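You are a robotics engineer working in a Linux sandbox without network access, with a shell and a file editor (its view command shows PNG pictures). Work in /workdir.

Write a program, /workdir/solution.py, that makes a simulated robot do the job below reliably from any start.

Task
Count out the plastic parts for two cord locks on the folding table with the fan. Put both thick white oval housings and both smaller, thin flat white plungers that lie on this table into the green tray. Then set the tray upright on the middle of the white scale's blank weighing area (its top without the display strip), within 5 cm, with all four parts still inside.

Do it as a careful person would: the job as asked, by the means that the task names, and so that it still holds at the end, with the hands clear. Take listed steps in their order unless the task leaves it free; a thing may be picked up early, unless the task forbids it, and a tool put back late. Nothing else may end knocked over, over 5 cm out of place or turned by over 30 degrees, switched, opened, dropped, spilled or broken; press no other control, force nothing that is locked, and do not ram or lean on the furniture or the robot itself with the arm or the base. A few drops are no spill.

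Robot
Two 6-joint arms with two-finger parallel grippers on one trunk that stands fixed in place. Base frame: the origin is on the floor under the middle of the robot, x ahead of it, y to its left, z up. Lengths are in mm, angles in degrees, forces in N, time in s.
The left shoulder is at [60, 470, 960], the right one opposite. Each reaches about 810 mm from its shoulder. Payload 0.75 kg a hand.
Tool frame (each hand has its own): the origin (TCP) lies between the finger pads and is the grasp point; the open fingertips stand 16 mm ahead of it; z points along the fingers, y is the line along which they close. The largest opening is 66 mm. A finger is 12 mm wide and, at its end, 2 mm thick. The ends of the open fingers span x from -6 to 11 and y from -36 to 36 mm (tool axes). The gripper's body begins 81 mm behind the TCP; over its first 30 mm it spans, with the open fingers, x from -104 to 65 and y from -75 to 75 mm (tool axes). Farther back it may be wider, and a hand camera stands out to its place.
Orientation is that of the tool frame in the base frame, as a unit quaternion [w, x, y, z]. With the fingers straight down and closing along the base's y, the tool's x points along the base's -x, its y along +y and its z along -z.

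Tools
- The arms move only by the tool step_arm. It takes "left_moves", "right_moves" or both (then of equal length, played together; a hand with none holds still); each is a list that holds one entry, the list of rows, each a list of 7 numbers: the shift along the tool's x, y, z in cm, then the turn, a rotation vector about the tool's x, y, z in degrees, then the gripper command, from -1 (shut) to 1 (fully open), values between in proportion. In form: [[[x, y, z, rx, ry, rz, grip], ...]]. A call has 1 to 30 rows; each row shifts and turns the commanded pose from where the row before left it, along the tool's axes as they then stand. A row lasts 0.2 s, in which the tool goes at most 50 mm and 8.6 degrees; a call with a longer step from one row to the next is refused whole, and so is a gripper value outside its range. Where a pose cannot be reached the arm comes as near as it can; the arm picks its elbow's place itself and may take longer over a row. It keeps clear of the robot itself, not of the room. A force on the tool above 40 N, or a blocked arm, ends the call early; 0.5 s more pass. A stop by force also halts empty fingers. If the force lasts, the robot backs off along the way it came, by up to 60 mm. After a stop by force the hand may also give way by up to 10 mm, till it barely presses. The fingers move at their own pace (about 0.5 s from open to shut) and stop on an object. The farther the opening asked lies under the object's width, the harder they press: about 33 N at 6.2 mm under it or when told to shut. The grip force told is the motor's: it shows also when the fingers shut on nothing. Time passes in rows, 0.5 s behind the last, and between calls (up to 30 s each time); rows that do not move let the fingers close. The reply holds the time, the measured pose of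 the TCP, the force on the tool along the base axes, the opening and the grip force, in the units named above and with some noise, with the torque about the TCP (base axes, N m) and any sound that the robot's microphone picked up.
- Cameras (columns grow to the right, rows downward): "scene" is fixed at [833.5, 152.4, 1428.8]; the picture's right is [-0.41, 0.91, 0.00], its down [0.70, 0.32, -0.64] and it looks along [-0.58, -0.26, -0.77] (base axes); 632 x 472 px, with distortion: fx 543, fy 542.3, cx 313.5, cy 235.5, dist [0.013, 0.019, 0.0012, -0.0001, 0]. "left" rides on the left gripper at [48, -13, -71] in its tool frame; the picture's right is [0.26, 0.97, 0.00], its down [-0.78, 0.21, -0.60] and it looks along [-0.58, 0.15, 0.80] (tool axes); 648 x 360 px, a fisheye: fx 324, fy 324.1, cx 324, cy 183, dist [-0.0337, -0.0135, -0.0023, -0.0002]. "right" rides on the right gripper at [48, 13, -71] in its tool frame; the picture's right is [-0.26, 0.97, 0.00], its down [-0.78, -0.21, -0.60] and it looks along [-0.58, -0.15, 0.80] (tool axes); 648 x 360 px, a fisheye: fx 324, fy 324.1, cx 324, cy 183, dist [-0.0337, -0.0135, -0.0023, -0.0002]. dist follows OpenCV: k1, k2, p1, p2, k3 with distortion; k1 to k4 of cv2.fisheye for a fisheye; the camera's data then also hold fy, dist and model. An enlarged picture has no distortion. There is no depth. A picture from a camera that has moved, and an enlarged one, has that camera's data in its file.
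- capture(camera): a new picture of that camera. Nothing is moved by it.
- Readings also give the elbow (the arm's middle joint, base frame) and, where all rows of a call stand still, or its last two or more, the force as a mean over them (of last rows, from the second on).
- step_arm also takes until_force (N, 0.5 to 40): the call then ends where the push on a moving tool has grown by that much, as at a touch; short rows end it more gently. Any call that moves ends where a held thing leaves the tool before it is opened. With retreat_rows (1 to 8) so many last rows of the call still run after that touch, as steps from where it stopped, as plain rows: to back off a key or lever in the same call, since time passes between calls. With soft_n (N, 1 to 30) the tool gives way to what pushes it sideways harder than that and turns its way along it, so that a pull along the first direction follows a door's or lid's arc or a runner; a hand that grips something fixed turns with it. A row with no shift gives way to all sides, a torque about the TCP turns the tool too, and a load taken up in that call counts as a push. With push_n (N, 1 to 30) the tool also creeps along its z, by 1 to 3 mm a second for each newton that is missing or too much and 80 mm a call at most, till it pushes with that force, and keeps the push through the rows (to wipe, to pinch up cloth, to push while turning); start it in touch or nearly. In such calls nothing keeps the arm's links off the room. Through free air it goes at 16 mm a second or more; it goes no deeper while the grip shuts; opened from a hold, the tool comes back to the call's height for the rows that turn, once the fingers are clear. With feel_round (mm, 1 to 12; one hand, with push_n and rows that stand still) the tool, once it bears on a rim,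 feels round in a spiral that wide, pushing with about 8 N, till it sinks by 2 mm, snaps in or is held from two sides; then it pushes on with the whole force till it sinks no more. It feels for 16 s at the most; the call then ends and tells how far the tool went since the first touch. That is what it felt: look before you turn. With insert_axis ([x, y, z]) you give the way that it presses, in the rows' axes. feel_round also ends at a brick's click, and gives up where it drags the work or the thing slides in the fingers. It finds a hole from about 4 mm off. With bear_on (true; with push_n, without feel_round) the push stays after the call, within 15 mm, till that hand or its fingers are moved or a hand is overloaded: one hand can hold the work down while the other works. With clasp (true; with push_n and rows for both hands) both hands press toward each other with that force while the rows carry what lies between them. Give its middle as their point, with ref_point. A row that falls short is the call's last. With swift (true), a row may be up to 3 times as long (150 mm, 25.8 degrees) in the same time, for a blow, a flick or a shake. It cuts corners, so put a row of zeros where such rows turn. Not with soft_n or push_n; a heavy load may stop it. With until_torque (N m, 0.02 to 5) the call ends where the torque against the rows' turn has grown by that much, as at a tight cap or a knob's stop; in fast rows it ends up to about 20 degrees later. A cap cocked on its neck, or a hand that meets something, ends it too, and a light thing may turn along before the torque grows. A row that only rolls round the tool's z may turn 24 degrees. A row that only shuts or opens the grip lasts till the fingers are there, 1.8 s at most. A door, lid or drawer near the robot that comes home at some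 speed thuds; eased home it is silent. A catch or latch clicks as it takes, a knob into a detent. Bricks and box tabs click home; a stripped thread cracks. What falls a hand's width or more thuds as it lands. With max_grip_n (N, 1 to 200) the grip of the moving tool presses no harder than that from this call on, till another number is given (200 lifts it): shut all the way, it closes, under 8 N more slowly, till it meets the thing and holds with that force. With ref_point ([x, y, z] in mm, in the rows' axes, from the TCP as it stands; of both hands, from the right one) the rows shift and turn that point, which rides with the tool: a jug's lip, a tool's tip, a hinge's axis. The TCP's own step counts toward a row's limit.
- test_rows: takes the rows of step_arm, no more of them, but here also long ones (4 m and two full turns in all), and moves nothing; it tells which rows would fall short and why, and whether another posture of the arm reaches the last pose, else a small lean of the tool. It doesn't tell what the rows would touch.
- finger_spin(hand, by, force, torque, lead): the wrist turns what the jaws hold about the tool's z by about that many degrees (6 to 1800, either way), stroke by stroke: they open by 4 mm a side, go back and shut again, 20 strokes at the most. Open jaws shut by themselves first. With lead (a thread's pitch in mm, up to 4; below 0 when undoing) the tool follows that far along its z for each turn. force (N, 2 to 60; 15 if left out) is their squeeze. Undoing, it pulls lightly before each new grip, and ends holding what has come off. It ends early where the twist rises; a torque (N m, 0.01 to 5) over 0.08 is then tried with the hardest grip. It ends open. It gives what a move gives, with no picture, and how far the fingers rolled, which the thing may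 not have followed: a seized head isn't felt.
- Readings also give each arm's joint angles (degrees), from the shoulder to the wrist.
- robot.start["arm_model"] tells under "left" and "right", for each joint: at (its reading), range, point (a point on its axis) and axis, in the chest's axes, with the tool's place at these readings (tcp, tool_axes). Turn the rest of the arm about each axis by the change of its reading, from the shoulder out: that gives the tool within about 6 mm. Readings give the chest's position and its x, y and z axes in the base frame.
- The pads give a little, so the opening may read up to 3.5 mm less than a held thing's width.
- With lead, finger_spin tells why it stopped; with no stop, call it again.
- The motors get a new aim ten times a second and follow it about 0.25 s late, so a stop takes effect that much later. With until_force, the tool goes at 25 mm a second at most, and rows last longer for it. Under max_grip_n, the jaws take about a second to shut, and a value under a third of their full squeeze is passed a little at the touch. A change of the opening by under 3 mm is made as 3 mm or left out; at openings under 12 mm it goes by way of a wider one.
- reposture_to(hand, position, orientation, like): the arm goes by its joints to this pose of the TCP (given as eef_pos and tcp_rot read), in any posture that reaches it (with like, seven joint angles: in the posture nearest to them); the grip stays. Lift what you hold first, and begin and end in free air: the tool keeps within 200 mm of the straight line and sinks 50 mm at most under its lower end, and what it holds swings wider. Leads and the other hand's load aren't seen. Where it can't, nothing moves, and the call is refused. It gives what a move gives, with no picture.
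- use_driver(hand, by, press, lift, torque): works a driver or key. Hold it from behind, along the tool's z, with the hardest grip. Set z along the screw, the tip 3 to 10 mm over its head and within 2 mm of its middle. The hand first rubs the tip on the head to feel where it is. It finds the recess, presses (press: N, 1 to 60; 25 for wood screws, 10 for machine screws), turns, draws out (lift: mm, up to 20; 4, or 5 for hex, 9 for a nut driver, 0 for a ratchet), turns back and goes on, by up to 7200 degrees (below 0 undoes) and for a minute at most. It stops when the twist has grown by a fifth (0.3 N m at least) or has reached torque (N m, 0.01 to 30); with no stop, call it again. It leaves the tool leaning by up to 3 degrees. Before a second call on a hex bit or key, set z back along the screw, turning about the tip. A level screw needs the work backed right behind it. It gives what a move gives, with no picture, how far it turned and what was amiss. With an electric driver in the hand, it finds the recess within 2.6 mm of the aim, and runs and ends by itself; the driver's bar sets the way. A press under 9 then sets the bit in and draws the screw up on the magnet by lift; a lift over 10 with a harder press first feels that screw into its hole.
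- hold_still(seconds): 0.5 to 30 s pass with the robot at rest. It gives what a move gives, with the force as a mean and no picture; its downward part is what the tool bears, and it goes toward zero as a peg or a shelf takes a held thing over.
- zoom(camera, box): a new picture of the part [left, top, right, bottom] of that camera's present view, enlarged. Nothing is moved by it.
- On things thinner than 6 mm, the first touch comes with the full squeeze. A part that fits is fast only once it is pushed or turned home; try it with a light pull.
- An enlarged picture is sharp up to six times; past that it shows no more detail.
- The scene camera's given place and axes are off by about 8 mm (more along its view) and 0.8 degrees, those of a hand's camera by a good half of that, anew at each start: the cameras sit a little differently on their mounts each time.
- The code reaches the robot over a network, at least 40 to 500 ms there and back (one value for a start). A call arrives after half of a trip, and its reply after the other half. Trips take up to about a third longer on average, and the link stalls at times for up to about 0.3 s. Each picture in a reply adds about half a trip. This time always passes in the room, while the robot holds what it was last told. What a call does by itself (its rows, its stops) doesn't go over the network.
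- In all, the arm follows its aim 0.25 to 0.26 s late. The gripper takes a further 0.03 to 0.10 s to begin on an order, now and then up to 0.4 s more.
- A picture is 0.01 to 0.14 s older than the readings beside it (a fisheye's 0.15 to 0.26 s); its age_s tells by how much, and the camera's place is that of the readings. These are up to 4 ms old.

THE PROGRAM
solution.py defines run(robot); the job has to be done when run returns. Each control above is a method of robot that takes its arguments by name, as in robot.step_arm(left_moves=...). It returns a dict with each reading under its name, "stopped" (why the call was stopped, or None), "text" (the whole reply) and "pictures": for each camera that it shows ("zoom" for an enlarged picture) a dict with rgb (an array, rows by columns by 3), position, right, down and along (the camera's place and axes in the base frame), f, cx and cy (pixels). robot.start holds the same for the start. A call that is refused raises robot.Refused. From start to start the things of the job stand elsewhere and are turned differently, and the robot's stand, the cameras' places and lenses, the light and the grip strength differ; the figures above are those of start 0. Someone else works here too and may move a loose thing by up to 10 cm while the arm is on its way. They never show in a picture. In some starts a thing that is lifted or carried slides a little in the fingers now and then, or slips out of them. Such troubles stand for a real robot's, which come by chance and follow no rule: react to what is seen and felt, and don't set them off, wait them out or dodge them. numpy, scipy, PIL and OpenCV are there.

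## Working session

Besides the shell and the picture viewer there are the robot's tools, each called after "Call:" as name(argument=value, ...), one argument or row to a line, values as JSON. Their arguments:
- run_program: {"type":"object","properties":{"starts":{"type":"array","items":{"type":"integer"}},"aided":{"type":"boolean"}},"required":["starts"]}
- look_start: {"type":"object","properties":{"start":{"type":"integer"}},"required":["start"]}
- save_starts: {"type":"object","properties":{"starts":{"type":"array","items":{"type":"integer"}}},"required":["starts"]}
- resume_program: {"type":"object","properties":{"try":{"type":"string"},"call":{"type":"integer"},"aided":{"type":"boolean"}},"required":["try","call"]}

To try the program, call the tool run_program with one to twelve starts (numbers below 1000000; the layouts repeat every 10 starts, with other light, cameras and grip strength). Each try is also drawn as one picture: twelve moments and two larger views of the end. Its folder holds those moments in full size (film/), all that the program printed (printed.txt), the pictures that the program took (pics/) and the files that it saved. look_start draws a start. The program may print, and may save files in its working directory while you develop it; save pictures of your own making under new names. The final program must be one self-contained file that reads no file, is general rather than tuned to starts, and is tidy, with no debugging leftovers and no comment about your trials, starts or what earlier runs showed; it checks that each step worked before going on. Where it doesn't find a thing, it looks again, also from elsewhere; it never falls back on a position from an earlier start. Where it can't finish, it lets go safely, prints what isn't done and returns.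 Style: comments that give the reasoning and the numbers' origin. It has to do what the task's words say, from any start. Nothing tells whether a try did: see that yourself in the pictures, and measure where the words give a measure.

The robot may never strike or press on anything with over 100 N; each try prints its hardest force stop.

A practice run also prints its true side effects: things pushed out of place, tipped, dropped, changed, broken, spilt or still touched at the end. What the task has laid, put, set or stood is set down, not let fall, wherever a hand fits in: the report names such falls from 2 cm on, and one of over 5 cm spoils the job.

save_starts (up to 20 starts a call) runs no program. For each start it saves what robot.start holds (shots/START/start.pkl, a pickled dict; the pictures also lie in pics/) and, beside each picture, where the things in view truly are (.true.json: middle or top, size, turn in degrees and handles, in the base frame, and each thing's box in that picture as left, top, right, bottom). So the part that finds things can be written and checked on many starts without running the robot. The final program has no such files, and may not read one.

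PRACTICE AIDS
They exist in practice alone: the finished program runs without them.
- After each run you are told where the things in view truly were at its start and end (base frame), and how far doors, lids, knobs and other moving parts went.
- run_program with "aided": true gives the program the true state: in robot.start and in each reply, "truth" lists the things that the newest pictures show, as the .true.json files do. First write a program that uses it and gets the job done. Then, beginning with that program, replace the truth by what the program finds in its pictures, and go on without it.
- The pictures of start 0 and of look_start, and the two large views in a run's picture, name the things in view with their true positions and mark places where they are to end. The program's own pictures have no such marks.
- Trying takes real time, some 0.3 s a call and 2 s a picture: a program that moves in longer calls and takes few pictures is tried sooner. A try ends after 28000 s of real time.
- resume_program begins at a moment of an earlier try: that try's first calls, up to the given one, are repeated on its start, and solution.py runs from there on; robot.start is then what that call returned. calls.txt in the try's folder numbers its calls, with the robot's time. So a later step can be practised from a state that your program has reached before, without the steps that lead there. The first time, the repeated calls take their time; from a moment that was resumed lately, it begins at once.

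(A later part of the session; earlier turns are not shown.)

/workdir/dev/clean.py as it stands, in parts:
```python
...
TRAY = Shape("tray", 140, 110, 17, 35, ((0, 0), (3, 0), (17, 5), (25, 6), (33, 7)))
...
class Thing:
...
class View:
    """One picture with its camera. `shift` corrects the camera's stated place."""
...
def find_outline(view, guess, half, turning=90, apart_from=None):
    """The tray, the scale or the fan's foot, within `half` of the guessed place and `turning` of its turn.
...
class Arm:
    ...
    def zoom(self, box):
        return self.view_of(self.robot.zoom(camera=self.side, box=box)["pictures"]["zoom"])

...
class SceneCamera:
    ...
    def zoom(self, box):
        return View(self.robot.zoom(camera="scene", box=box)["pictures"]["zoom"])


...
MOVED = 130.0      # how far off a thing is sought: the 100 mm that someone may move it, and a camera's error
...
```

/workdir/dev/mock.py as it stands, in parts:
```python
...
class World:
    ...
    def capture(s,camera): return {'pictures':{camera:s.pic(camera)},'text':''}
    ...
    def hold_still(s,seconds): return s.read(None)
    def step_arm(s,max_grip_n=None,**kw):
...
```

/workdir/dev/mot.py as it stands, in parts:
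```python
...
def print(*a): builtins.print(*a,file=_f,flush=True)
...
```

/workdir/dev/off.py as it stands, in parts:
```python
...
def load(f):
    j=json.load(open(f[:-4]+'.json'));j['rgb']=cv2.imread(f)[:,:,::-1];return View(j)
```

```bash
cd /workdir/runs; cat /workdir/dev/mont.py; ls 015_start200/pics | grep png | tr '\n' ' '; echo; ls 015_start205/pics | grep png | tr '\n' ' '; echo; cat 015_start200/pics/298_right.json
```

```text
import sys,cv2,numpy as np
def mont(files,out,cols=3,w=640,label=True):
    ims=[]
    for f in files:
        im=cv2.imread(f) if isinstance(f,str) else f
        s=w/im.shape[1]
        im=cv2.resize(im,(w,int(round(im.shape[0]*s))),interpolation=cv2.INTER_AREA if s<1 else cv2.INTER_CUBIC)
        if label and isinstance(f,str): cv2.putText(im,f.split('/')[-1][:-4],(5,16),0,.5,(255,0,255),1)
        ims.append(im)
    rows=[]
    for i in range(0,len(ims),cols):
        r=ims[i:i+cols];h=max(a.shape[0] for a in r)
        r=[np.pad(a,((0,h-a.shape[0]),(0,0),(0,0))) for a in r]
        while len(r)<cols: r.append(np.zeros((h,w,3),np.uint8))
        rows.append(np.hstack(r))
    cv2.imwrite(out,np.vstack(rows))
if __name__=='__main__':
    mont(sys.argv[4:],sys.argv[1],int(sys.argv[2]),int(sys.argv[3]))
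000_left.png 000_right.png 000_scene.png 001_left.png 002_right.png 004_left.png 007_left.png 009_right.png 012_right.png 013_scene.png 017_right.png 018_zoom.png 020_scene.png 021_zoom.png 022_left.png 023_scene.png 025_right.png 026_scene.png 029_right.png 031_right.png 033_right.png 047_right.png 062_right.png 063_zoom.png 064_scene.png 065_zoom.png 066_left.png 067_scene.png 069_right.png 070_scene.png 073_right.png 075_right.png 077_right.png 089_right.png 099_scene.png 100_right.png 123_right.png 124_zoom.png 125_scene.png 126_zoom.png 127_left.png 128_scene.png 130_right.png 131_scene.png 133_right.png 136_right.png 138_right.png 150_right.png 161_scene.png 162_right.png 183_right.png 184_zoom.png 185_scene.png 186_zoom.png 187_left.png 188_scene.png 190_right.png 191_scene.png 193_right.png 195_right.png 197_right.png 208_right.png 217_scene.png 218_right.png 239_right.png 240_zoom.png 241_scene.png 242_zoom.png 243_zoom.png 244_zoom.png 245_zoom.png 246_left.png 247_zoom.png 248_zoom.png 249_zoom.png 250_zoom.png 251_right.png 252_zoom.png 253_zoom.png 256_left.png 257_zoom.png 259_zoom.png 260_zoom.png 261_zoom.png 264_left.png 265_zoom.png 266_zoom.png 267_zoom.png 271_right.png 272_zoom.png 273_zoom.png 274_zoom.png 276_left.png 277_scene.png 279_right.png 280_scene.png 282_right.png 284_right.png 286_right.png 298_right.png 309_scene.png 317_scene.png 318_left.png 319_right.png 344_right.png 345_right.png 346_right.png 347_right.png 348_right.png 350_right.png 351_right.png 352_right.png 353_right.png 354_right.png 355_right.png 356_right.png 357_right.png 358_right.png 359_right.png 
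000_left.png 000_right.png 000_scene.png 001_left.png 002_right.png 004_left.png 007_left.png 009_right.png 012_right.png 013_scene.png 017_right.png 018_zoom.png 020_scene.png 021_zoom.png 022_left.png 023_scene.png 025_right.png 026_scene.png 028_right.png 031_right.png 033_right.png 045_right.png 055_scene.png 056_right.png 082_left.png 086_right.png 087_zoom.png 088_scene.png 089_zoom.png 091_left.png 092_scene.png 094_right.png 095_scene.png 097_right.png 100_right.png 102_right.png 113_right.png 125_scene.png 134_scene.png 140_scene.png 145_scene.png 150_scene.png 191_left.png 195_right.png 196_zoom.png 197_scene.png 198_zoom.png 199_left.png 200_scene.png 202_right.png 203_scene.png 205_right.png 207_right.png 209_right.png 220_right.png 233_scene.png 240_scene.png 241_right.png 265_right.png 266_zoom.png 267_scene.png 268_zoom.png 270_left.png 271_scene.png 273_right.png 274_scene.png 276_right.png 278_right.png 280_right.png 291_right.png 305_right.png 315_scene.png 323_scene.png 324_right.png 351_right.png 353_right.png 354_zoom.png 355_scene.png 356_zoom.png 357_zoom.png 358_zoom.png 359_zoom.png 360_left.png 361_zoom.png 362_zoom.png 363_zoom.png 364_zoom.png 365_right.png 366_zoom.png 367_zoom.png 368_zoom.png 369_zoom.png 372_right.png 373_zoom.png 374_zoom.png 375_zoom.png 376_zoom.png 379_left.png 380_zoom.png 381_zoom.png 383_zoom.png 384_zoom.png 387_right.png 388_zoom.png 389_zoom.png 390_zoom.png 391_zoom.png 394_right.png 395_zoom.png 397_right.png 398_zoom.png 399_zoom.png 400_zoom.png 401_zoom.png 405_left.png 406_zoom.png 407_zoom.png 408_zoom.png 409_zoom.png 411_left.png 412_zoom.png 413_zoom.png 414_zoom.png 415_zoom.png 418_right.png 419_zoom.png 420_zoom.png 421_zoom.png 422_zoom.png 426_right.png 427_zoom.png 428_zoom.png 429_zoom.png 430_zoom.png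 433_left.png 434_zoom.png 435_zoom.png 436_zoom.png 439_left.png 440_zoom.png 441_zoom.png 442_zoom.png 445_right.png 446_zoom.png 450_left.png 452_left.png 453_scene.png 455_right.png 457_right.png 466_left.png 470_left.png 491_right.png 492_zoom.png 496_left.png 497_right.png 498_scene.png 500_scene.png 501_left.png 503_left.png 505_left.png 514_scene.png 523_scene.png 541_left.png 542_zoom.png 
{"position": [440.1, -111.2, 796.8], "right": [-0.5235, -0.8497, -0.0627], "down": [-0.7752, 0.4446, 0.4489], "along": [-0.3535, 0.2836, -0.8913], "f": 324.0, "cx": 324.0, "cy": 183.0, "fy": 324.1, "dist": [-0.0337, -0.0135, -0.0023, -0.0002], "model": "fisheye", "age_s": 0.218}
```

```bash
cd /workdir/runs/015_start200/pics && python3 /workdir/dev/mont.py /tmp/m200.png 3 560 286_right.png 298_right.png 309_scene.png 317_scene.png 318_left.png 319_right.png; cd ../../015_start205/pics && python3 /workdir/dev/mont.py /tmp/m205.png 3 560 113_right.png 125_scene.png 134_scene.png 140_scene.png 145_scene.png 150_scene.png 195_right.png 196_zoom.png 542_zoom.png
```

```text
(no output)
```

View /tmp/m200.png

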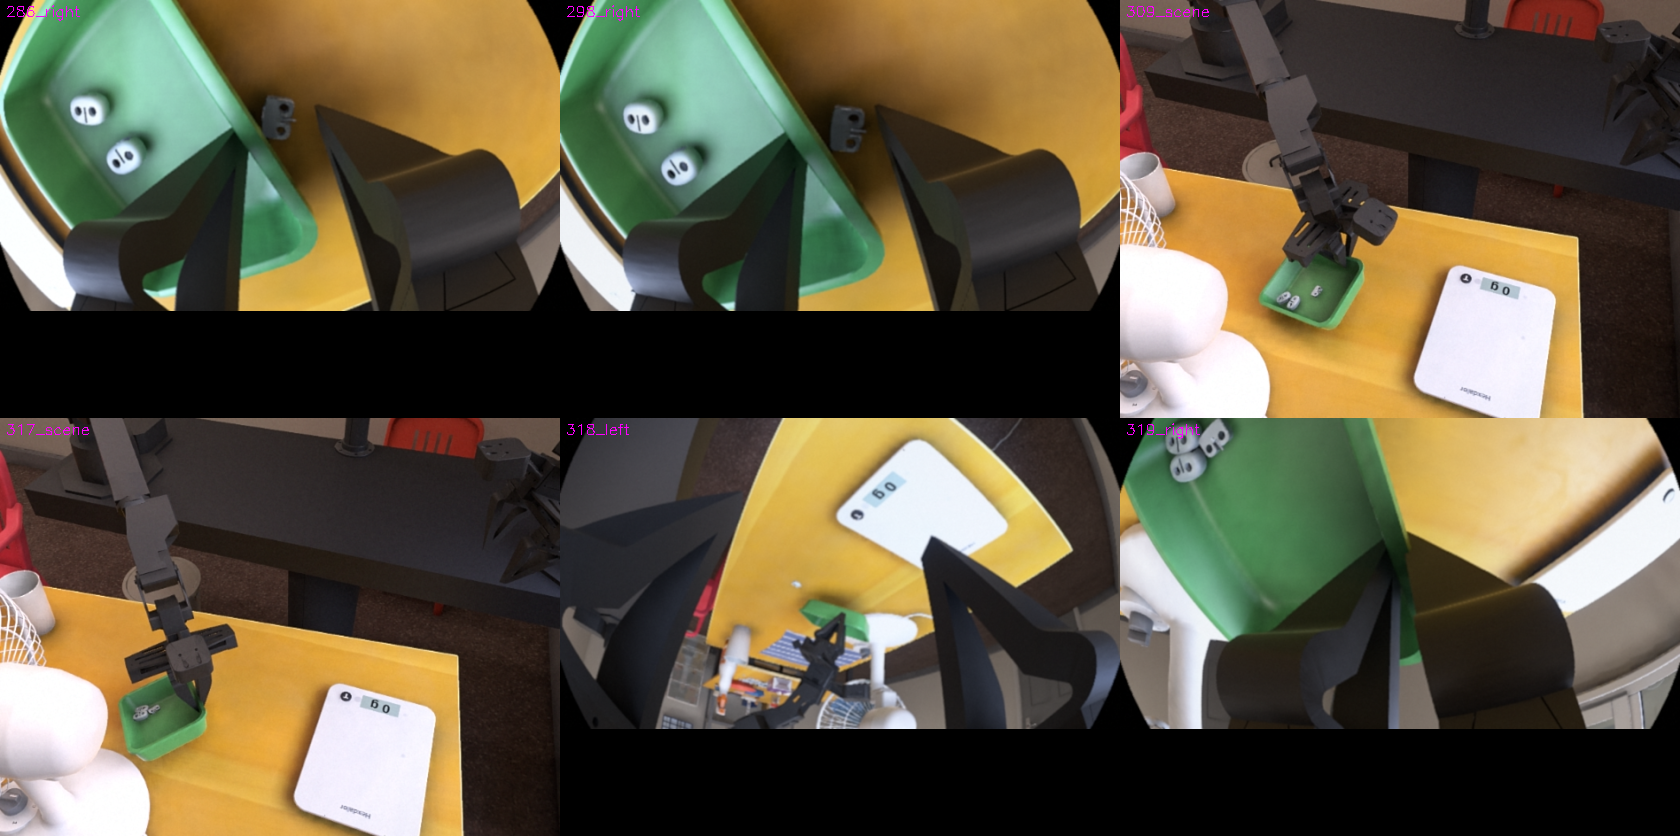

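View /tmp/m205.png

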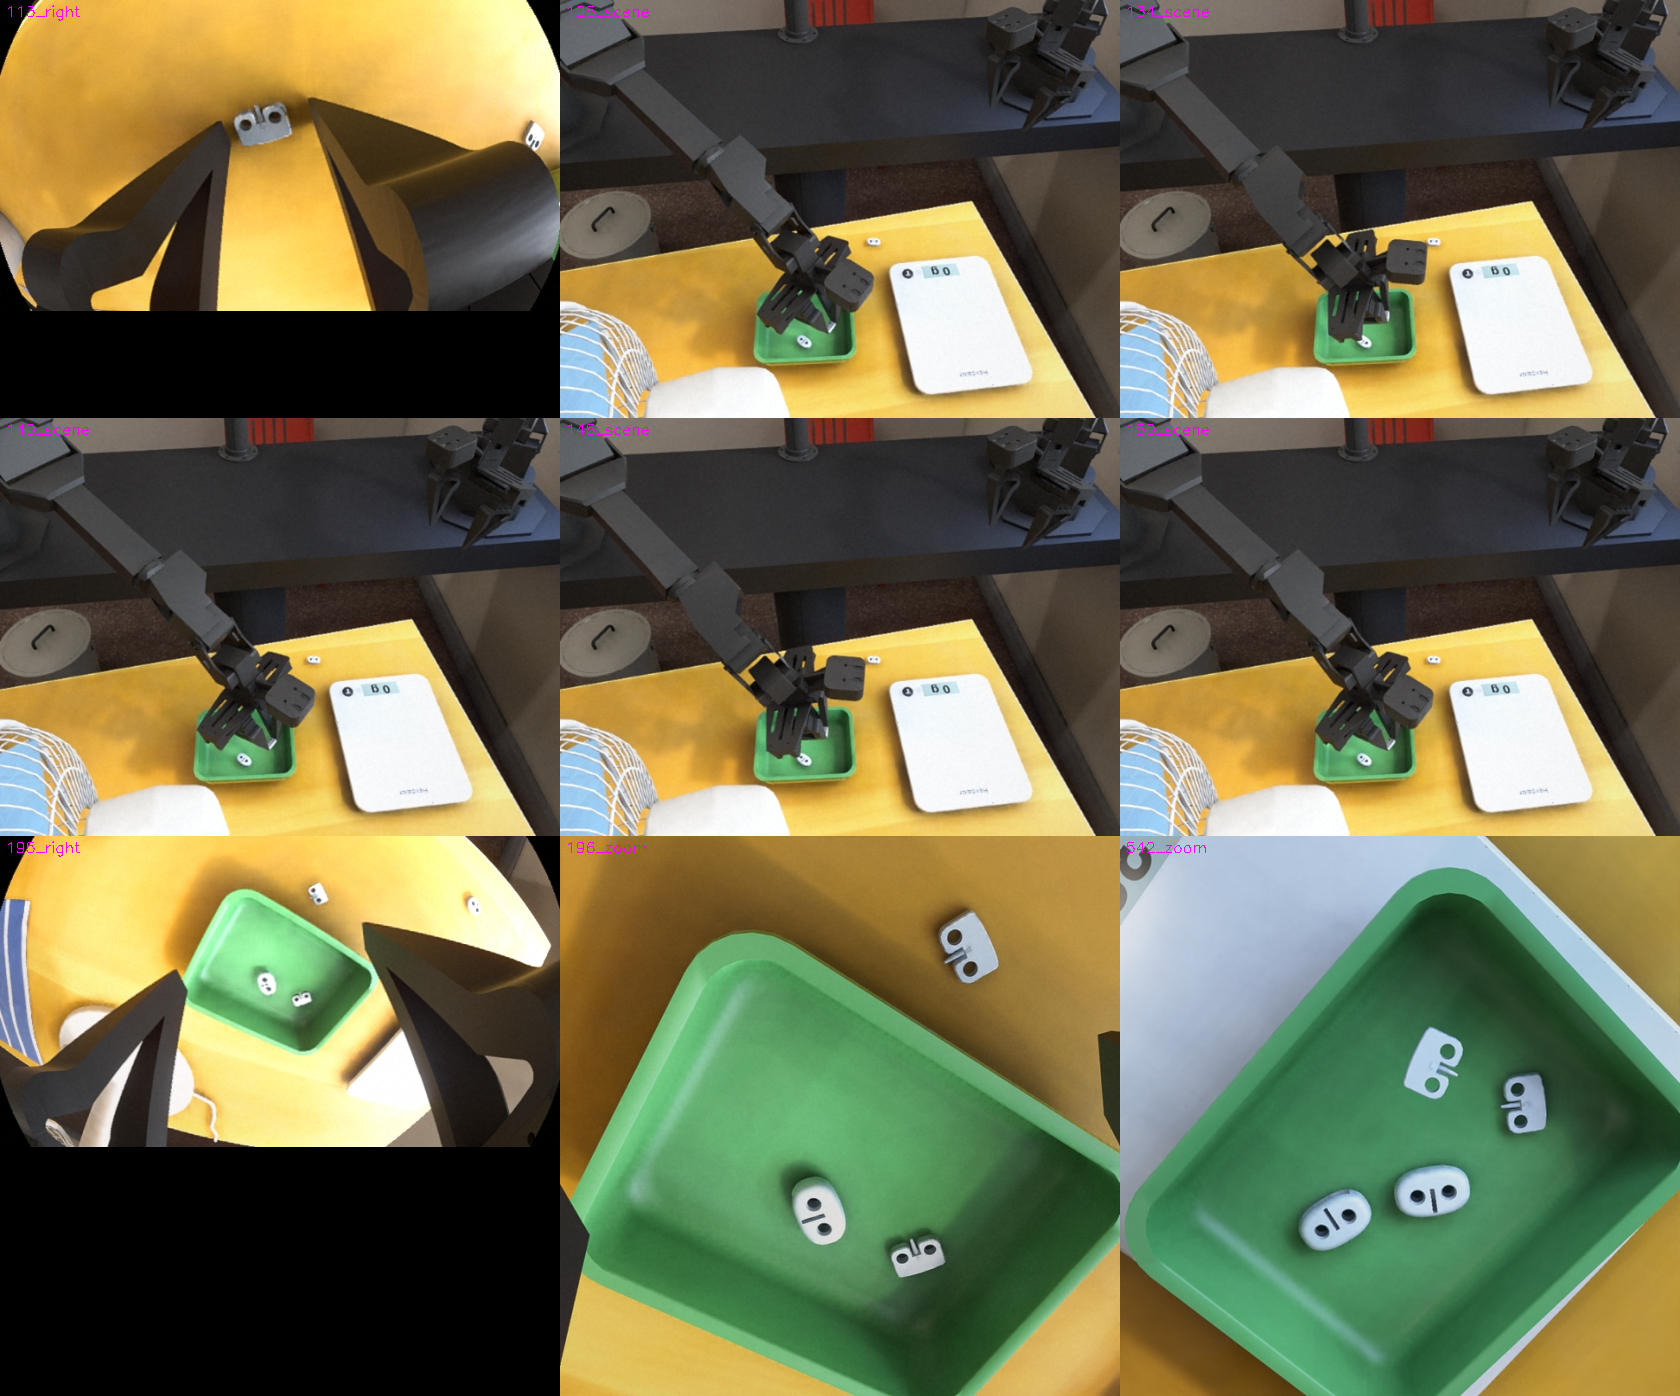

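```bash
cd /workdir/runs/015_start205/pics && python3 /workdir/dev/mont.py /tmp/m205b.png 3 560 220_right.png 233_scene.png 240_scene.png 241_right.png 265_right.png 266_zoom.png 291_right.png 305_right.png 324_right.png 351_right.png 353_right.png 354_zoom.png; for f in 220_right 241_right 265_right 324_right 351_right; do echo $f; cut -c1-60 $f.json; echo; done; awk '{printf "%s:%s:%s  ", $1,$2,substr($4,1,4)}' ../calls.txt | cut -c2600-5400
```

```text
220_right
{"position": [268.8, 22.7, 754.9], "right": [-0.9387, 0.3201

241_right
{"position": [430.6, -112.0, 826.7], "right": [-0.873, 0.485

265_right
{"position": [400.2, -145.1, 936.3], "right": [-0.8815, 0.47

324_right
{"position": [377.6, -35.0, 821.2], "right": [-0.0842, 0.994

351_right
{"position": [399.9, -140.4, 938.1], "right": [-0.8874, 0.46

  175:232.8:zoom  176:234.1:capt  177:235.0:capt  178:239.2:step  179:239.4:capt  180:239.6:capt  181:244.0:step  182:244.2:capt  183:246.3:step  184:246.5:capt  185:248.5:step  186:248.6:capt  187:250.1:step  188:251.0:step  189:251.8:step  190:252.7:step  191:253.5:step  192:254.4:step  193:255.3:step  194:256.1:step  195:257.0:step  196:257.1:capt  197:260.1:step  198:261.7:step  199:262.5:step  200:264.0:step  201:265.3:step  202:266.6:step  203:267.8:step  204:269.1:step  205:270.3:step  206:271.6:step  207:272.9:step  208:273.0:capt  209:275.0:step  210:275.8:step  211:277.2:step  212:278.4:step  213:279.7:step  214:281.0:step  215:281.1:capt  216:282.2:capt  217:283.4:step  218:284.4:step  219:285.5:step  220:286.5:step  221:287.6:step  222:288.4:step  223:289.3:step  224:290.2:step  225:291.0:step  226:291.9:step  227:292.7:step  228:293.6:step  229:294.4:step  230:295.3:step  231:296.1:step  232:297.0:step  233:298.6:step  234:300.3:step  235:301.1:step  236:302.8:step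  237:304.3:step  238:306.6:step  239:306.8:capt  240:307.6:zoom  241:308.9:capt  242:309.2:zoom  243:311.9:step  244:312.0:capt  245:313.0:capt  246:316.1:step  247:316.3:capt  248:316.5:capt  249:323.6:step  250:323.8:capt  251:325.7:step  252:325.9:capt  253:327.6:step  254:327.8:capt  255:329.1:step  256:330.0:step  257:330.8:step  258:331.7:step  259:332.6:step  260:333.4:step  261:334.4:step  262:335.2:step  263:336.1:step  264:336.2:capt  265:337.9:step  266:338.8:step  267:339.6:step  268:340.5:step  269:341.4:step  270:342.2:step  271:343.2:step  272:344.0:step  273:344.9:step  274:345.7:step  275:346.6:step  276:347.4:step  277:348.3:step  278:348.4:capt  279:351.3:step  280:352.9:step  281:353.7:step  282:355.1:step  283:356.4:step  284:357.6:step  285:358.9:step  286:360.1:step  287:360.3:capt  288:362.1:step  289:363.5:step  290:364.7:step  291:366.0:step  292:367.2:step  293:368.3:step  294:369.6:step  295:369.7:capt  296:370.6:capt  297:371.9:step  298:372.9:step  299:374.0:step  300:375.0:step  301:376.1:step  302:376.9:step  303:377.8:step  304:378.6:step  305:379.5:step  306:380.3:step  307:381.2:step  308:382.0:step  309:382.9:step  310:383.7:step  311:384.6:step  312:385.4:step  313:386.3:step  314:387.1:step  315:388.6:step  316:390.3:step  317:391.3:step  318:392.2:step  319:393.8:step  320:395.4:step  321:399.3:step  322:399.4:capt  323:401.7:step  324:401.9:capt  325:402.8:zoom  326:404.1:capt  327:404.4:zoom  328:404.9:zoom  329:405.4:zoom  330:405.8:zoom  331:406.3:capt  332:406.6:zoom  333:407.1:zoom  334:407.5:zoom  335:408.0:zoom  336:408.5:capt  337:408.8:zoom  338:409.4:zoom  339:409.9:zoom  340:410.4:zoom  341:412.8:step  342:415.5:step  343:415.6:capt  344:416.0:zoom  345:416.5:zoom  346:417.0:zoom  347:417.5:zoom  348:421.4:step  349:424.5:step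 
```

View /tmp/m205b.png

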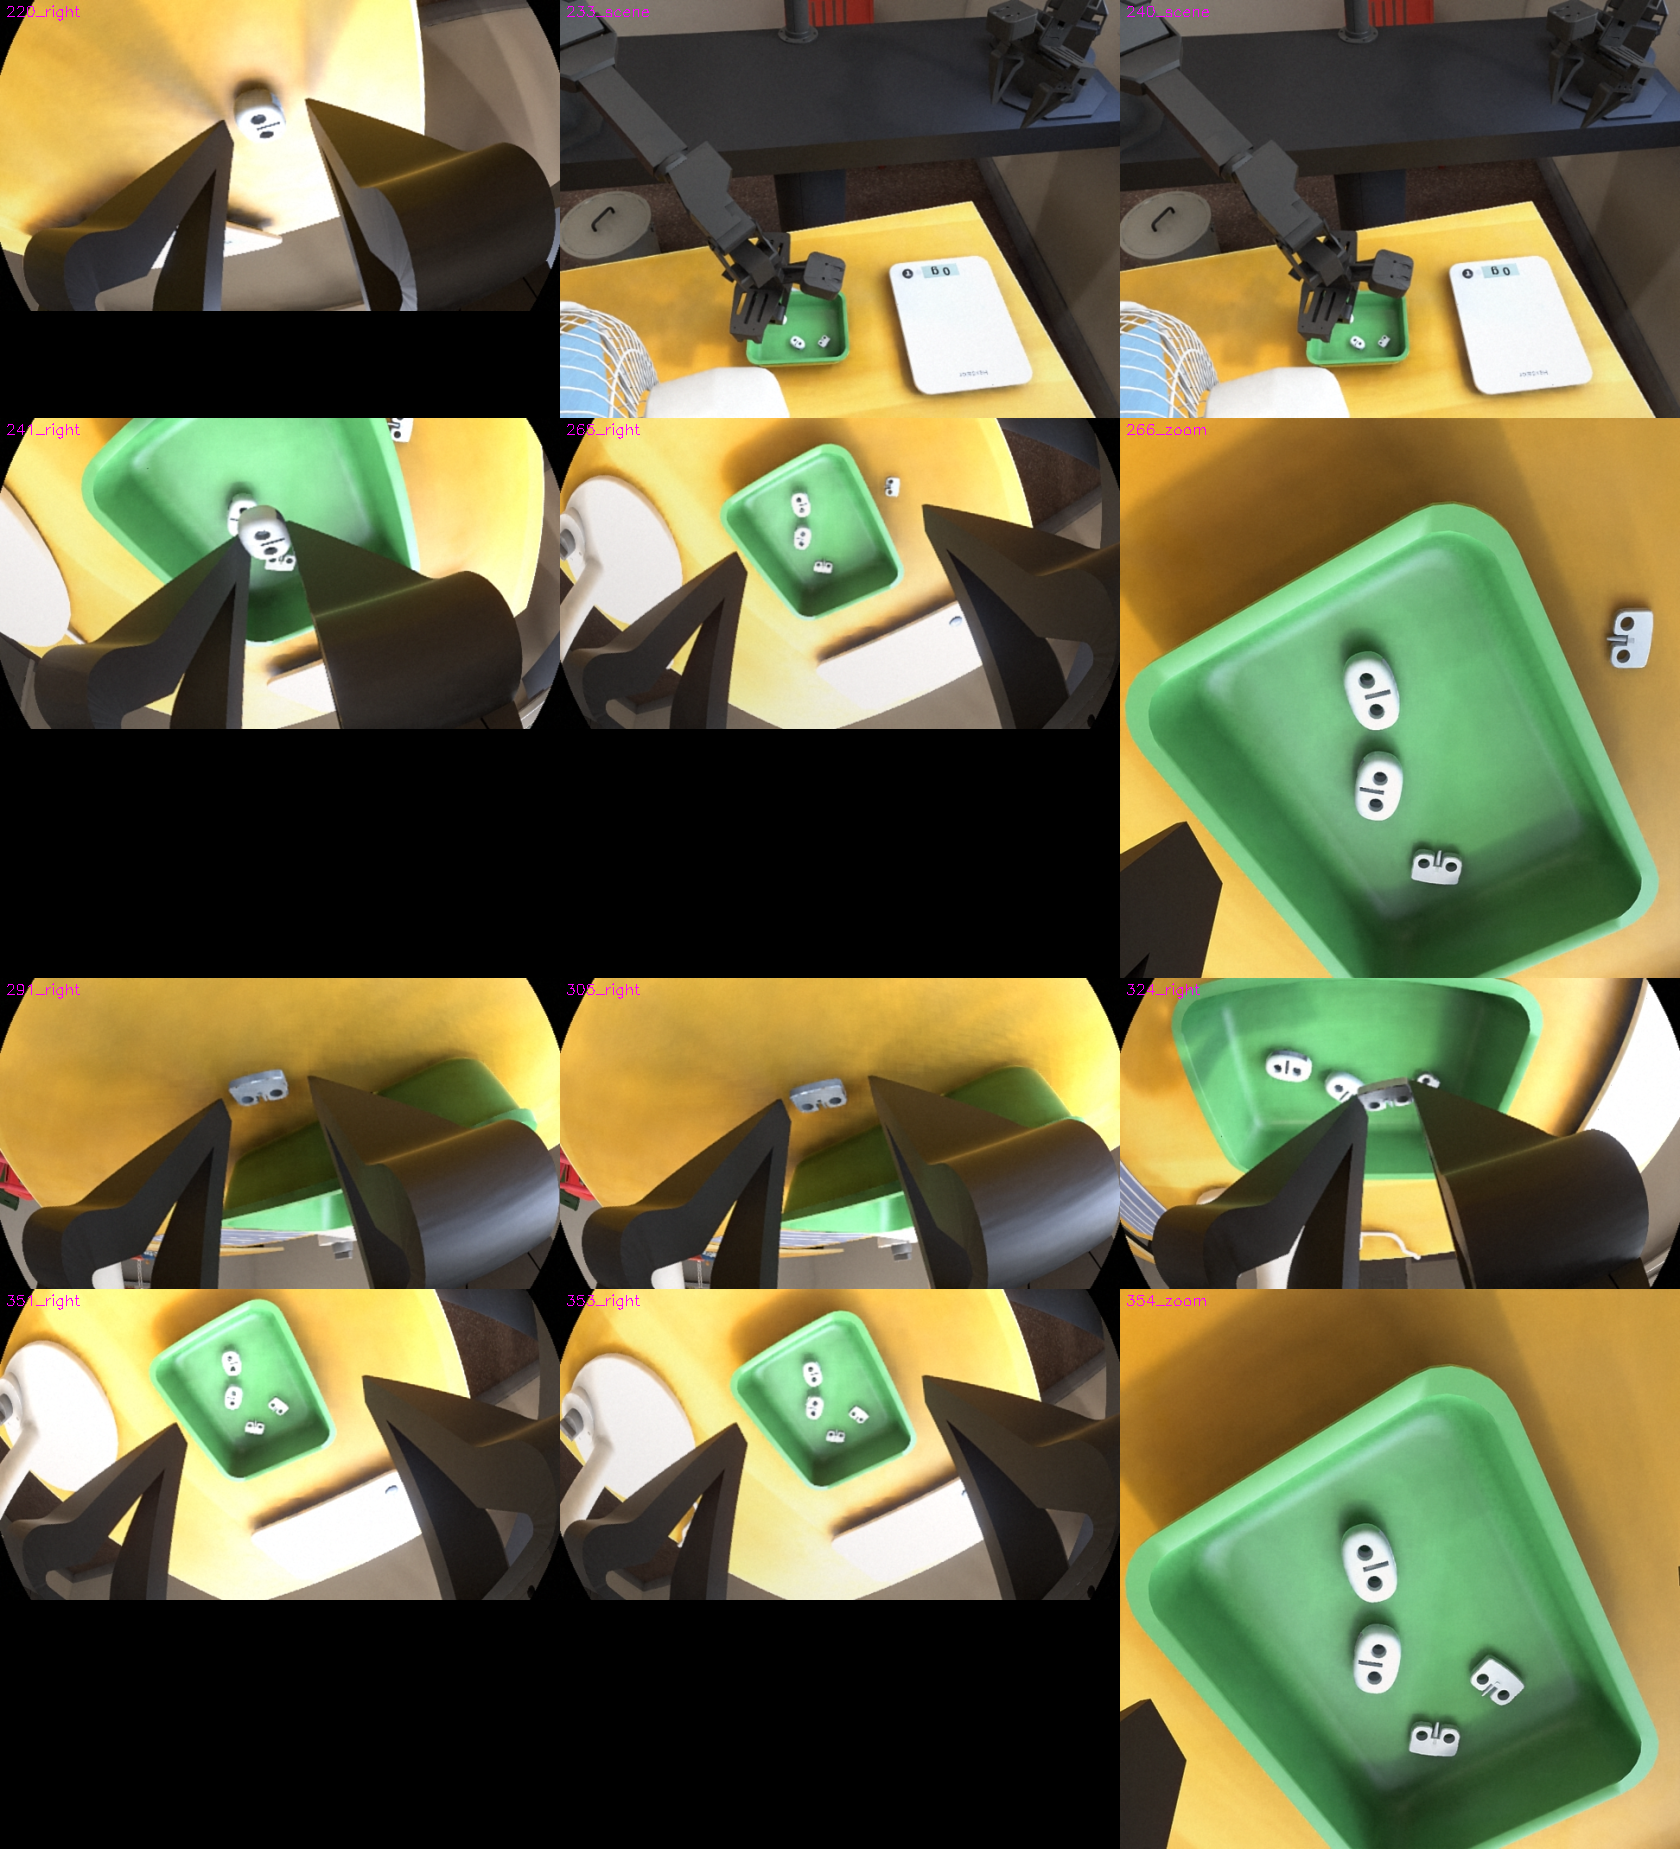

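```bash
cd /workdir; tail -95 runs/015_start205/calls.txt | awk '{printf "%s:%s:%s  ", $1,$2,substr($4,1,4)}'; cat > solution.py <<'E'
def run(robot):
    def show(r):
        T=r.get('truth') or []
        if isinstance(T,dict): T=T.get('things') or [t for v in T.values() for t in (v['things'] if isinstance(v,dict) else v)]
        print(r.get('time_s'),[(t['name'][-7:],t['centre'],t.get('tilt')) for t in T if 'centre' in t and ('plunger' in t['name'] or 'green' in t['name'])])
    for i in range(6):
        show(robot.capture(camera='scene'))
        robot.hold_still(seconds=0.53)
    robot.zoom(camera='scene',box=[350,280,560,460])
E
cd runs/015_start205/pics && python3 /workdir/dev/mont.py /tmp/m205c.png 3 560 446_zoom.png 492_zoom.png 503_left.png 505_left.png 523_scene.png 541_left.png
```

```text
414:501.6:zoom  415:506.2:step  416:509.3:step  417:509.4:capt  418:513.1:step  419:513.2:capt  420:514.0:capt  421:518.1:step  422:518.2:capt  423:521.0:step  424:521.1:capt  425:522.5:step  426:523.6:step  427:524.7:step  428:525.7:step  429:526.8:step  430:528.4:step  431:530.3:step  432:531.1:step  433:531.3:capt  434:533.1:step  435:534.4:step  436:535.6:step  437:535.8:capt  438:538.2:step  439:539.1:step  440:540.0:step  441:540.8:step  442:541.6:step  443:542.6:step  444:543.5:step  445:544.3:step  446:545.1:step  447:546.0:step  448:546.9:step  449:547.7:step  450:549.4:step  451:551.0:step  452:552.7:step  453:553.5:step  454:555.2:step  455:558.4:step  456:561.1:step  457:561.2:capt  458:562.1:zoom  459:566.8:step  460:570.4:step  461:570.5:capt  462:571.6:capt  463:572.3:capt  464:576.9:step  465:577.0:capt  466:577.8:capt  467:581.8:step  468:582.0:capt  469:584.7:step  470:584.8:capt  471:586.3:step  472:587.4:step  473:588.4:step  474:589.5:step  475:590.5:step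  476:592.2:step  477:594.0:step  478:594.9:step  479:595.0:capt  480:596.9:step  481:598.1:step  482:599.4:step  483:600.6:step  484:601.9:step  485:603.1:step  486:604.4:step  487:605.6:step  488:605.8:capt  489:607.7:step  490:608.5:step  491:609.4:step  492:610.2:step  493:611.1:step  494:612.0:step  495:612.8:step  496:613.7:step  497:614.5:step  498:615.5:step  499:616.4:step  500:618.0:step  501:619.7:step  502:621.3:step  503:623.0:step  504:624.6:step  505:627.7:step  506:627.9:capt  507:630.4:zoom  508:634.7:step  
```

View /tmp/m205c.png

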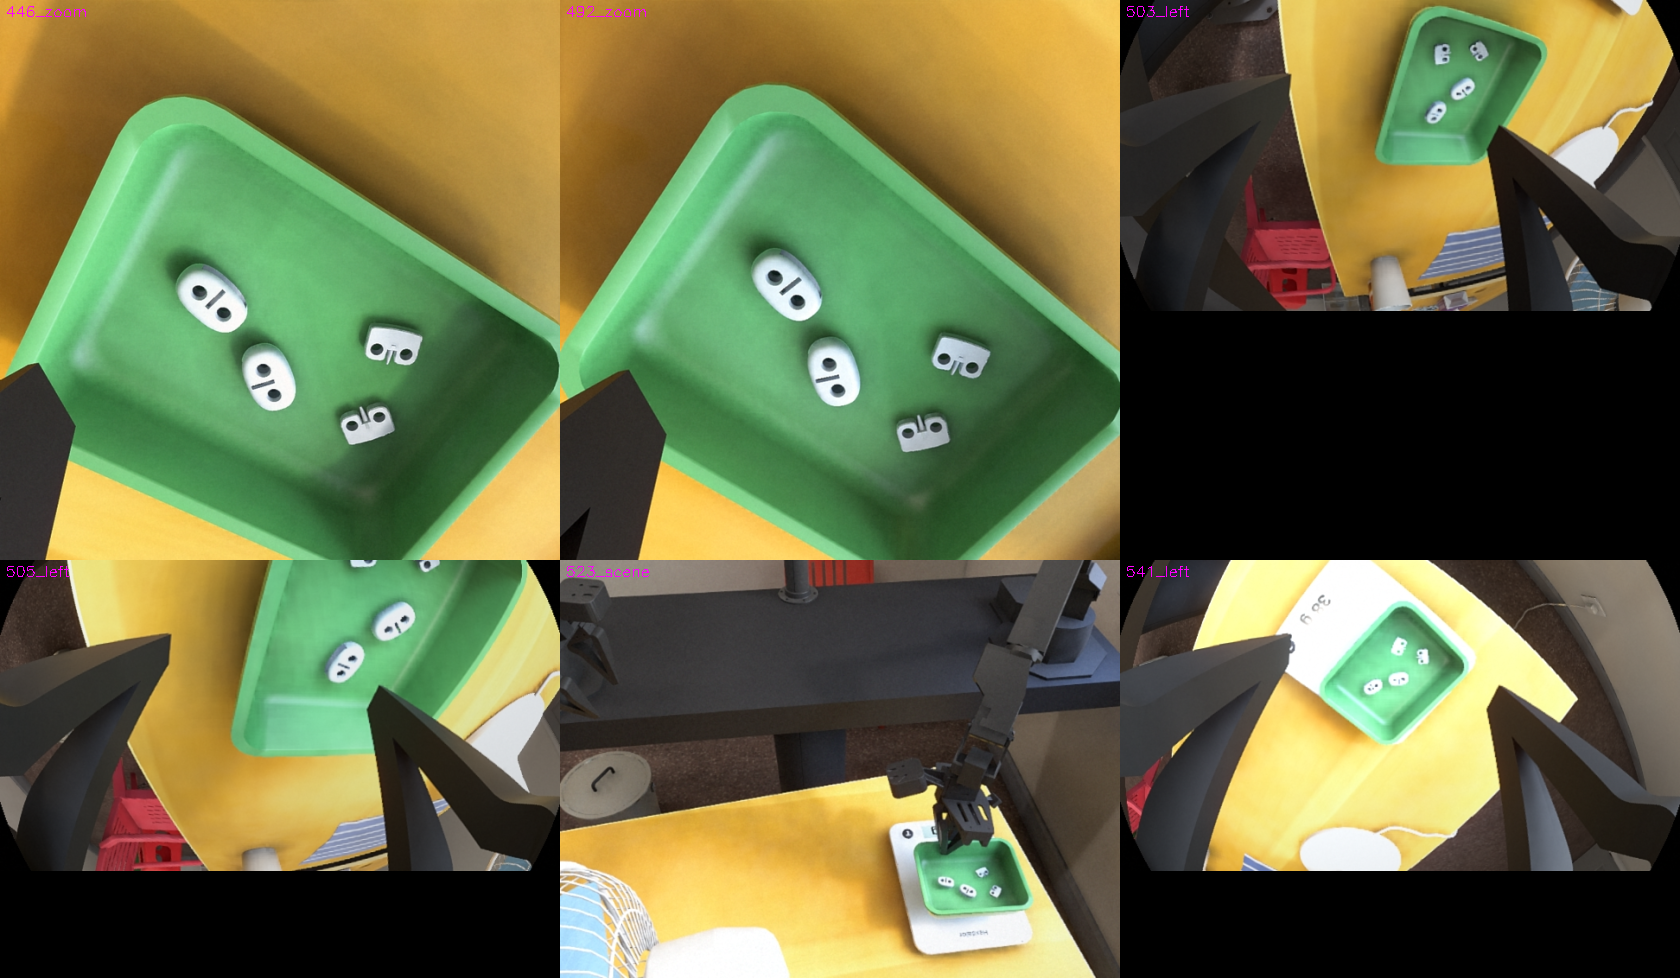

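Call:
resume_program(
  try="015_start205",
  call=507,
  aided=true,
)

```text
start 205: the program ran to its end; ended at 639 s after 13 calls; force stops 0; side effects: none; picture: runs/016_start205/film.png
truly, at the start (base frame, mm): cord lock housing middle [301.0, 93.0, 704.0], turned 81.0 degrees; pass tray top [464.0, -31.0, 704.0], turned 86.0 degrees; cord lock plunger middle [358.0, -184.0, 702.0], turned -86.0 degrees; cord lock housing middle [453.0, -153.0, 704.0], turned -128.0 degrees; cord lock plunger middle [387.0, -53.0, 702.0], turned 59.0 degrees; green parts tray middle [464.0, -31.0, 717.0], turned 86.0 degrees; kitchen scale pan top [488.0, 190.0, 718.0], turned -90.0 degrees; kitchen scale tare button middle [384.0, 135.0, 719.0], slid to -0.0 (shut 0.0, open 2.0); desk fan vanes middle [696.0, -206.0, 965.0], turned to -0.0 degrees (shut 0.0, open 180.0); kitchen scale middle [470.0, 190.0, 709.0], turned -90.0 degrees; desk fan middle [689.0, -165.0, 899.0], turned 10.0 degrees; beaker of tea middle [400.0, -450.0, 753.0], turned -90.0 degrees; spray bottle trigger middle [406.0, -564.0, 925.0], turned to -0.0 degrees (shut 0.0, open 20.0); desk fan speed dial middle [701.0, -234.0, 747.0], turned to 0.0 degrees (shut 0.0, open 120.0); folding table middle [549.0, -201.0, 350.0], turned -84.0 degrees
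truly, at the end (base frame, mm): cord lock housing middle [497.0, 160.0, 726.0], turned 71.0 degrees; pass tray top [503.0, 191.0, 722.0], turned 87.0 degrees; cord lock plunger middle [518.0, 226.0, 724.0], turned -42.0 degrees; cord lock housing middle [514.0, 187.0, 726.0], turned -131.0 degrees; cord lock plunger middle [485.0, 220.0, 750.0], turned 106.0 degrees; green parts tray middle [503.0, 191.0, 735.0], turned 87.0 degrees; kitchen scale pan top [488.0, 190.0, 718.0], turned -90.0 degrees; kitchen scale middle [470.0, 190.0, 709.0], turned -90.0 degrees; kitchen scale tare button middle [384.0, 135.0, 719.0], slid to -0.0 (shut 0.0, open 2.0); beaker of tea middle [400.0, -450.0, 753.0], turned -90.0 degrees; desk fan vanes middle [696.0, -206.0, 965.0], turned to 0.0 degrees (shut 0.0, open 180.0)
truly, parts that move: kitchen scale tare button slides from 0 (shut) to 2 (open) mm: -0 at the start, -0 to -0 on the way, -0 at the end; desk fan vanes turns from 0 (shut) to 180 (open) degrees: -0 at the start, -0 to -0 on the way, 0 at the end; spray bottle trigger turns from 0 (shut) to 20 (open) degrees: -0 at the start, -0 to -0 on the way, -0 at the end; desk fan speed dial turns from 0 (shut) to 120 (open) degrees: 0 at the start, 0 to 0 on the way, 0 at the end
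None [('plunger', [518.0, 226.0, 724.0], 0), ('plunger', [485.0, 220.0, 750.0], 3), ('ts tray', [503.0, 191.0, 735.0], 0)]
None [('plunger', [518.0, 226.0, 724.0], 0), ('plunger', [485.0, 220.0, 750.0], 3), ('ts tray', [503.0, 191.0, 735.0], 0)]
None [('plunger', [518.0, 226.0, 724.0], 0), ('plunger', [485.0, 220.0, 750.0], 3), ('ts tray', [503.0, 191.0, 735.0], 0)]
None [('plunger', [518.0, 226.0, 724.0], 0), ('plunger', [485.0, 220.0, 750.0], 3), ('ts tray', [503.0, 191.0, 735.0], 0)]
None [('plunger', [518.0, 226.0, 724.0], 0), ('plunger', [485.0, 220.0, 750.0], 3), ('ts tray', [503.0, 191.0, 735.0], 0)]
None [('plunger', [518.0, 226.0, 724.0], 0), ('plunger', [485.0, 220.0, 750.0], 3), ('ts tray', [503.0, 191.0, 735.0], 0)]
```

```bash
cd /workdir; cat dev/clean.py > solution.py; cat >> solution.py <<'E'

def run(robot):
    import time
    def show(tag):
        r=robot.capture(camera='scene')
        T=r.get('truth') or []
        if isinstance(T,dict): T=T.get('things') or [t for v in T.values() for t in (v['things'] if isinstance(v,dict) else v)]
        print(tag,[(t['name'][-7:],t['centre'],t.get('tilt')) for t in T if 'centre' in t and ('cord' in t['name'] or 'green' in t['name'])])
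    show('start')
    time.sleep(1.0)
    r=robot.hold_still(seconds=0.5)
    R=Rotation.from_quat(np.roll(r['left_tcp_rot'],-1)).as_matrix()
    def go(*dz):
        robot.step_arm(left_moves=[[[*map(float,R.T@Z*d/10),0,0,0,-1] for d in dz]])
    for i in range(8):
        go(-6,-6,-6,-6,-6);show('down')
        go(6,6,6,6,6);show('up');time.sleep(2)
E
cat > /tmp/w205.py <<'E'
import sys,json;sys.path.insert(0,'/workdir/dev');sys.dont_write_bytecode=True
from clean import *
def V(p):
    d=json.load(open(p+'.json'));d['rgb']=cv2.imread(p+'.png')[...,::-1];return View(d)
t=Thing(TRAY,np.array([464.,-31]),86)
for n in '092 095 125 134 140 145 150 197 200 203 233 240 271 274 315 323'.split():
    t=find_outline(V('/workdir/runs/015_start205/pics/%s_scene'%n),t,MOVED);print(n,t.xy,t.yaw,round(t.score,2))
for n in '091 199 270'.split():
    s=find_outline(V('/workdir/runs/015_start205/pics/%s_left'%n),t,MOVED);print(n,'left',s.xy,s.yaw,round(s.score,2))
E
python3 /tmp/w205.py; cat runs/01[2-4]*/log.txt | grep FELT | awk '{print $2}' | sort -n | awk '{a[NR]=$1} END{print NR, a[1],a[2],a[3],a[int(NR*.05)],a[int(NR/2)],a[int(NR*.95)],a[NR-4],a[NR-3],a[NR-2],a[NR-1],a[NR]}';  cat runs/01[2-4]*/log.txt | grep FELT | awk '{print $4}' | sort -n | awk '{a[NR]=$1} END{print NR, a[1],a[2],a[3],a[int(NR*.05)],a[int(NR/2)],a[int(NR*.95)],a[NR-4],a[NR-3],a[NR-2],a[NR-1],a[NR]}'
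```

```text
092 [461. -46.] 84.5 0.65
095 [462.5 -37. ] 84.5 0.65
125 [462.5 -46. ] 84.5 0.48
134 [462.5 -37. ] 86.0 0.52
140 [462.5 -46. ] 84.5 0.49
145 [462.5 -37. ] 86.0 0.53
150 [462.5 -46. ] 84.5 0.46
197 [462.5 -47.5] 84.5 0.64
200 [462.5 -47.5] 84.5 0.64
203 [462.5 -47.5] 84.5 0.64
233 [464.  -47.5] 84.5 0.46
240 [464.  -47.5] 84.5 0.47
271 [464. -49.] 84.5 0.61
274 [464. -49.] 84.5 0.61
315 [465.5 -58. ] 84.5 0.48
323 [465.5 -58. ] 84.5 0.47
091 left [483.5 -56.5] 89.0 0.44
199 left [485. -91.] 89.0 0.37
270 left [489.5 -94. ] 89.0 0.36
148 -10.2 -7.0 -4.2 -2.9 0.1 2.9 3.3 4.2 6.8 7.3 10.2
148 -3.2 -3.2 -3.0 -2.6 0.2 2.3 3.0 3.1 5.1 5.4 12.3
```

Call:
resume_program(
  try="015_start205",
  call=488,
  aided=true,
)

```text
start 205: the program ran to its end; ended at 653 s after 34 calls; force stops 0; side effects: pass tray is still touched; picture: runs/017_start205/film.png
truly, at the start (base frame, mm): cord lock housing middle [301.0, 93.0, 704.0], turned 81.0 degrees; pass tray top [464.0, -31.0, 704.0], turned 86.0 degrees; cord lock plunger middle [358.0, -184.0, 702.0], turned -86.0 degrees; cord lock housing middle [453.0, -153.0, 704.0], turned -128.0 degrees; cord lock plunger middle [387.0, -53.0, 702.0], turned 59.0 degrees; green parts tray middle [464.0, -31.0, 717.0], turned 86.0 degrees; kitchen scale pan top [488.0, 190.0, 718.0], turned -90.0 degrees; kitchen scale tare button middle [384.0, 135.0, 719.0], slid to -0.0 (shut 0.0, open 2.0); desk fan vanes middle [696.0, -206.0, 965.0], turned to -0.0 degrees (shut 0.0, open 180.0); kitchen scale middle [470.0, 190.0, 709.0], turned -90.0 degrees; desk fan middle [689.0, -165.0, 899.0], turned 10.0 degrees; beaker of tea middle [400.0, -450.0, 753.0], turned -90.0 degrees; spray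 bottle trigger middle [406.0, -564.0, 925.0], turned to -0.0 degrees (shut 0.0, open 20.0); desk fan speed dial middle [701.0, -234.0, 747.0], turned to 0.0 degrees (shut 0.0, open 120.0); folding table middle [549.0, -201.0, 350.0], turned -84.0 degrees
truly, at the end (base frame, mm): cord lock housing middle [495.0, 163.0, 752.0], turned 70.0 degrees; pass tray top [501.0, 194.0, 748.0], turned 87.0 degrees; cord lock plunger middle [517.0, 230.0, 751.0], turned -42.0 degrees; cord lock housing middle [513.0, 190.0, 753.0], turned -132.0 degrees; cord lock plunger middle [484.0, 222.0, 749.0], turned 106.0 degrees; green parts tray middle [501.0, 194.0, 762.0], turned 87.0 degrees; kitchen scale pan top [488.0, 190.0, 718.0], turned -90.0 degrees; kitchen scale middle [470.0, 190.0, 709.0], turned -90.0 degrees; kitchen scale tare button middle [384.0, 135.0, 719.0], slid to -0.0 (shut 0.0, open 2.0); beaker of tea middle [400.0, -450.0, 753.0], turned -90.0 degrees; folding table middle [549.0, -201.0, 350.0], turned -84.0 degrees; desk fan middle [689.0, -165.0, 899.0], turned 10.0 degrees; desk fan vanes middle [696.0, -206.0, 965.0], turned to 0.0 degrees (shut 0.0, open 180.0)
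truly, parts that move: kitchen scale tare button slides from 0 (shut) to 2 (open) mm: -0 at the start, -0 to -0 on the way, -0 at the end; desk fan vanes turns from 0 (shut) to 180 (open) degrees: -0 at the start, -0 to -0 on the way, 0 at the end; spray bottle trigger turns from 0 (shut) to 20 (open) degrees: -0 at the start, -0 to -0 on the way, -0 at the end; desk fan speed dial turns from 0 (shut) to 120 (open) degrees: 0 at the start, 0 to 0 on the way, 0 at the end
0, 189.0, 753.0], 3), ('plunger', [485.0, 221.0, 749.0], 3), ('ts tray', [501.0, 193.0, 762.0], 3)]
down [('housing', [499.0, 159.0, 742.0], 4), ('plunger', [521.0, 225.0, 740.0], 4), ('housing', [517.0, 186.0, 743.0], 4), ('plunger', [489.0, 218.0, 738.0], 4), ('ts tray', [505.0, 190.0, 752.0], 4)]
up [('housing', [494.0, 163.0, 751.0], 3), ('plunger', [516.0, 229.0, 750.0], 3), ('housing', [512.0, 190.0, 752.0], 3), ('plunger', [484.0, 221.0, 749.0], 3), ('ts tray', [500.0, 193.0, 761.0], 3)]
down [('housing', [499.0, 160.0, 740.0], 4), ('plunger', [520.0, 226.0, 739.0], 4), ('housing', [516.0, 187.0, 741.0], 4), ('plunger', [488.0, 219.0, 737.0], 4), ('ts tray', [504.0, 191.0, 750.0], 4)]
up [('housing', [495.0, 163.0, 751.0], 3), ('plunger', [517.0, 229.0, 750.0], 3), ('housing', [512.0, 190.0, 752.0], 3), ('plunger', [484.0, 222.0, 749.0], 3), ('ts tray', [500.0, 193.0, 761.0], 3)]
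down [('housing', [500.0, 159.0, 742.0], 4), ('plunger', [521.0, 225.0, 740.0], 4), ('housing', [517.0, 187.0, 743.0], 4), ('plunger', [489.0, 218.0, 738.0], 4), ('ts tray', [505.0, 190.0, 751.0], 4)]
up [('housing', [495.0, 163.0, 753.0], 3), ('plunger', [517.0, 229.0, 752.0], 3), ('housing', [513.0, 190.0, 753.0], 3), ('plunger', [485.0, 222.0, 750.0], 3), ('ts tray', [501.0, 193.0, 763.0], 3)]
down [('housing', [499.0, 161.0, 742.0], 4), ('plunger', [520.0, 227.0, 740.0], 4), ('housing', [516.0, 188.0, 742.0], 4), ('plunger', [488.0, 219.0, 738.0], 4), ('ts tray', [504.0, 191.0, 751.0], 4)]
up [('housing', [495.0, 164.0, 751.0], 3), ('plunger', [516.0, 230.0, 750.0], 3), ('housing', [512.0, 191.0, 752.0], 3), ('plunger', [484.0, 222.0, 748.0], 3), ('ts tray', [500.0, 194.0, 761.0], 3)]
down [('housing', [500.0, 160.0, 742.0], 4), ('plunger', [521.0, 226.0, 740.0], 4), ('housing', [517.0, 187.0, 743.0], 4), ('plunger', [489.0, 219.0, 738.0], 4), ('ts tray', [505.0, 190.0, 751.0], 4)]
up [('housing', [495.0, 163.0, 752.0], 3), ('plunger', [517.0, 229.0, 751.0], 3), ('housing', [513.0, 190.0, 753.0], 3), ('plunger', [485.0, 222.0, 749.0], 3), ('ts tray', [501.0, 193.0, 762.0], 3)]
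down [('housing', [499.0, 161.0, 741.0], 4), ('plunger', [520.0, 227.0, 739.0], 4), ('housing', [516.0, 188.0, 742.0], 4), ('plunger', [488.0, 219.0, 737.0], 4), ('ts tray', [504.0, 191.0, 750.0], 4)]
up [('housing', [495.0, 163.0, 752.0], 3), ('plunger', [517.0, 229.0, 751.0], 3), ('housing', [513.0, 190.0, 753.0], 3), ('plunger', [484.0, 222.0, 749.0], 3), ('ts tray', [501.0, 194.0, 762.0], 3)]
```

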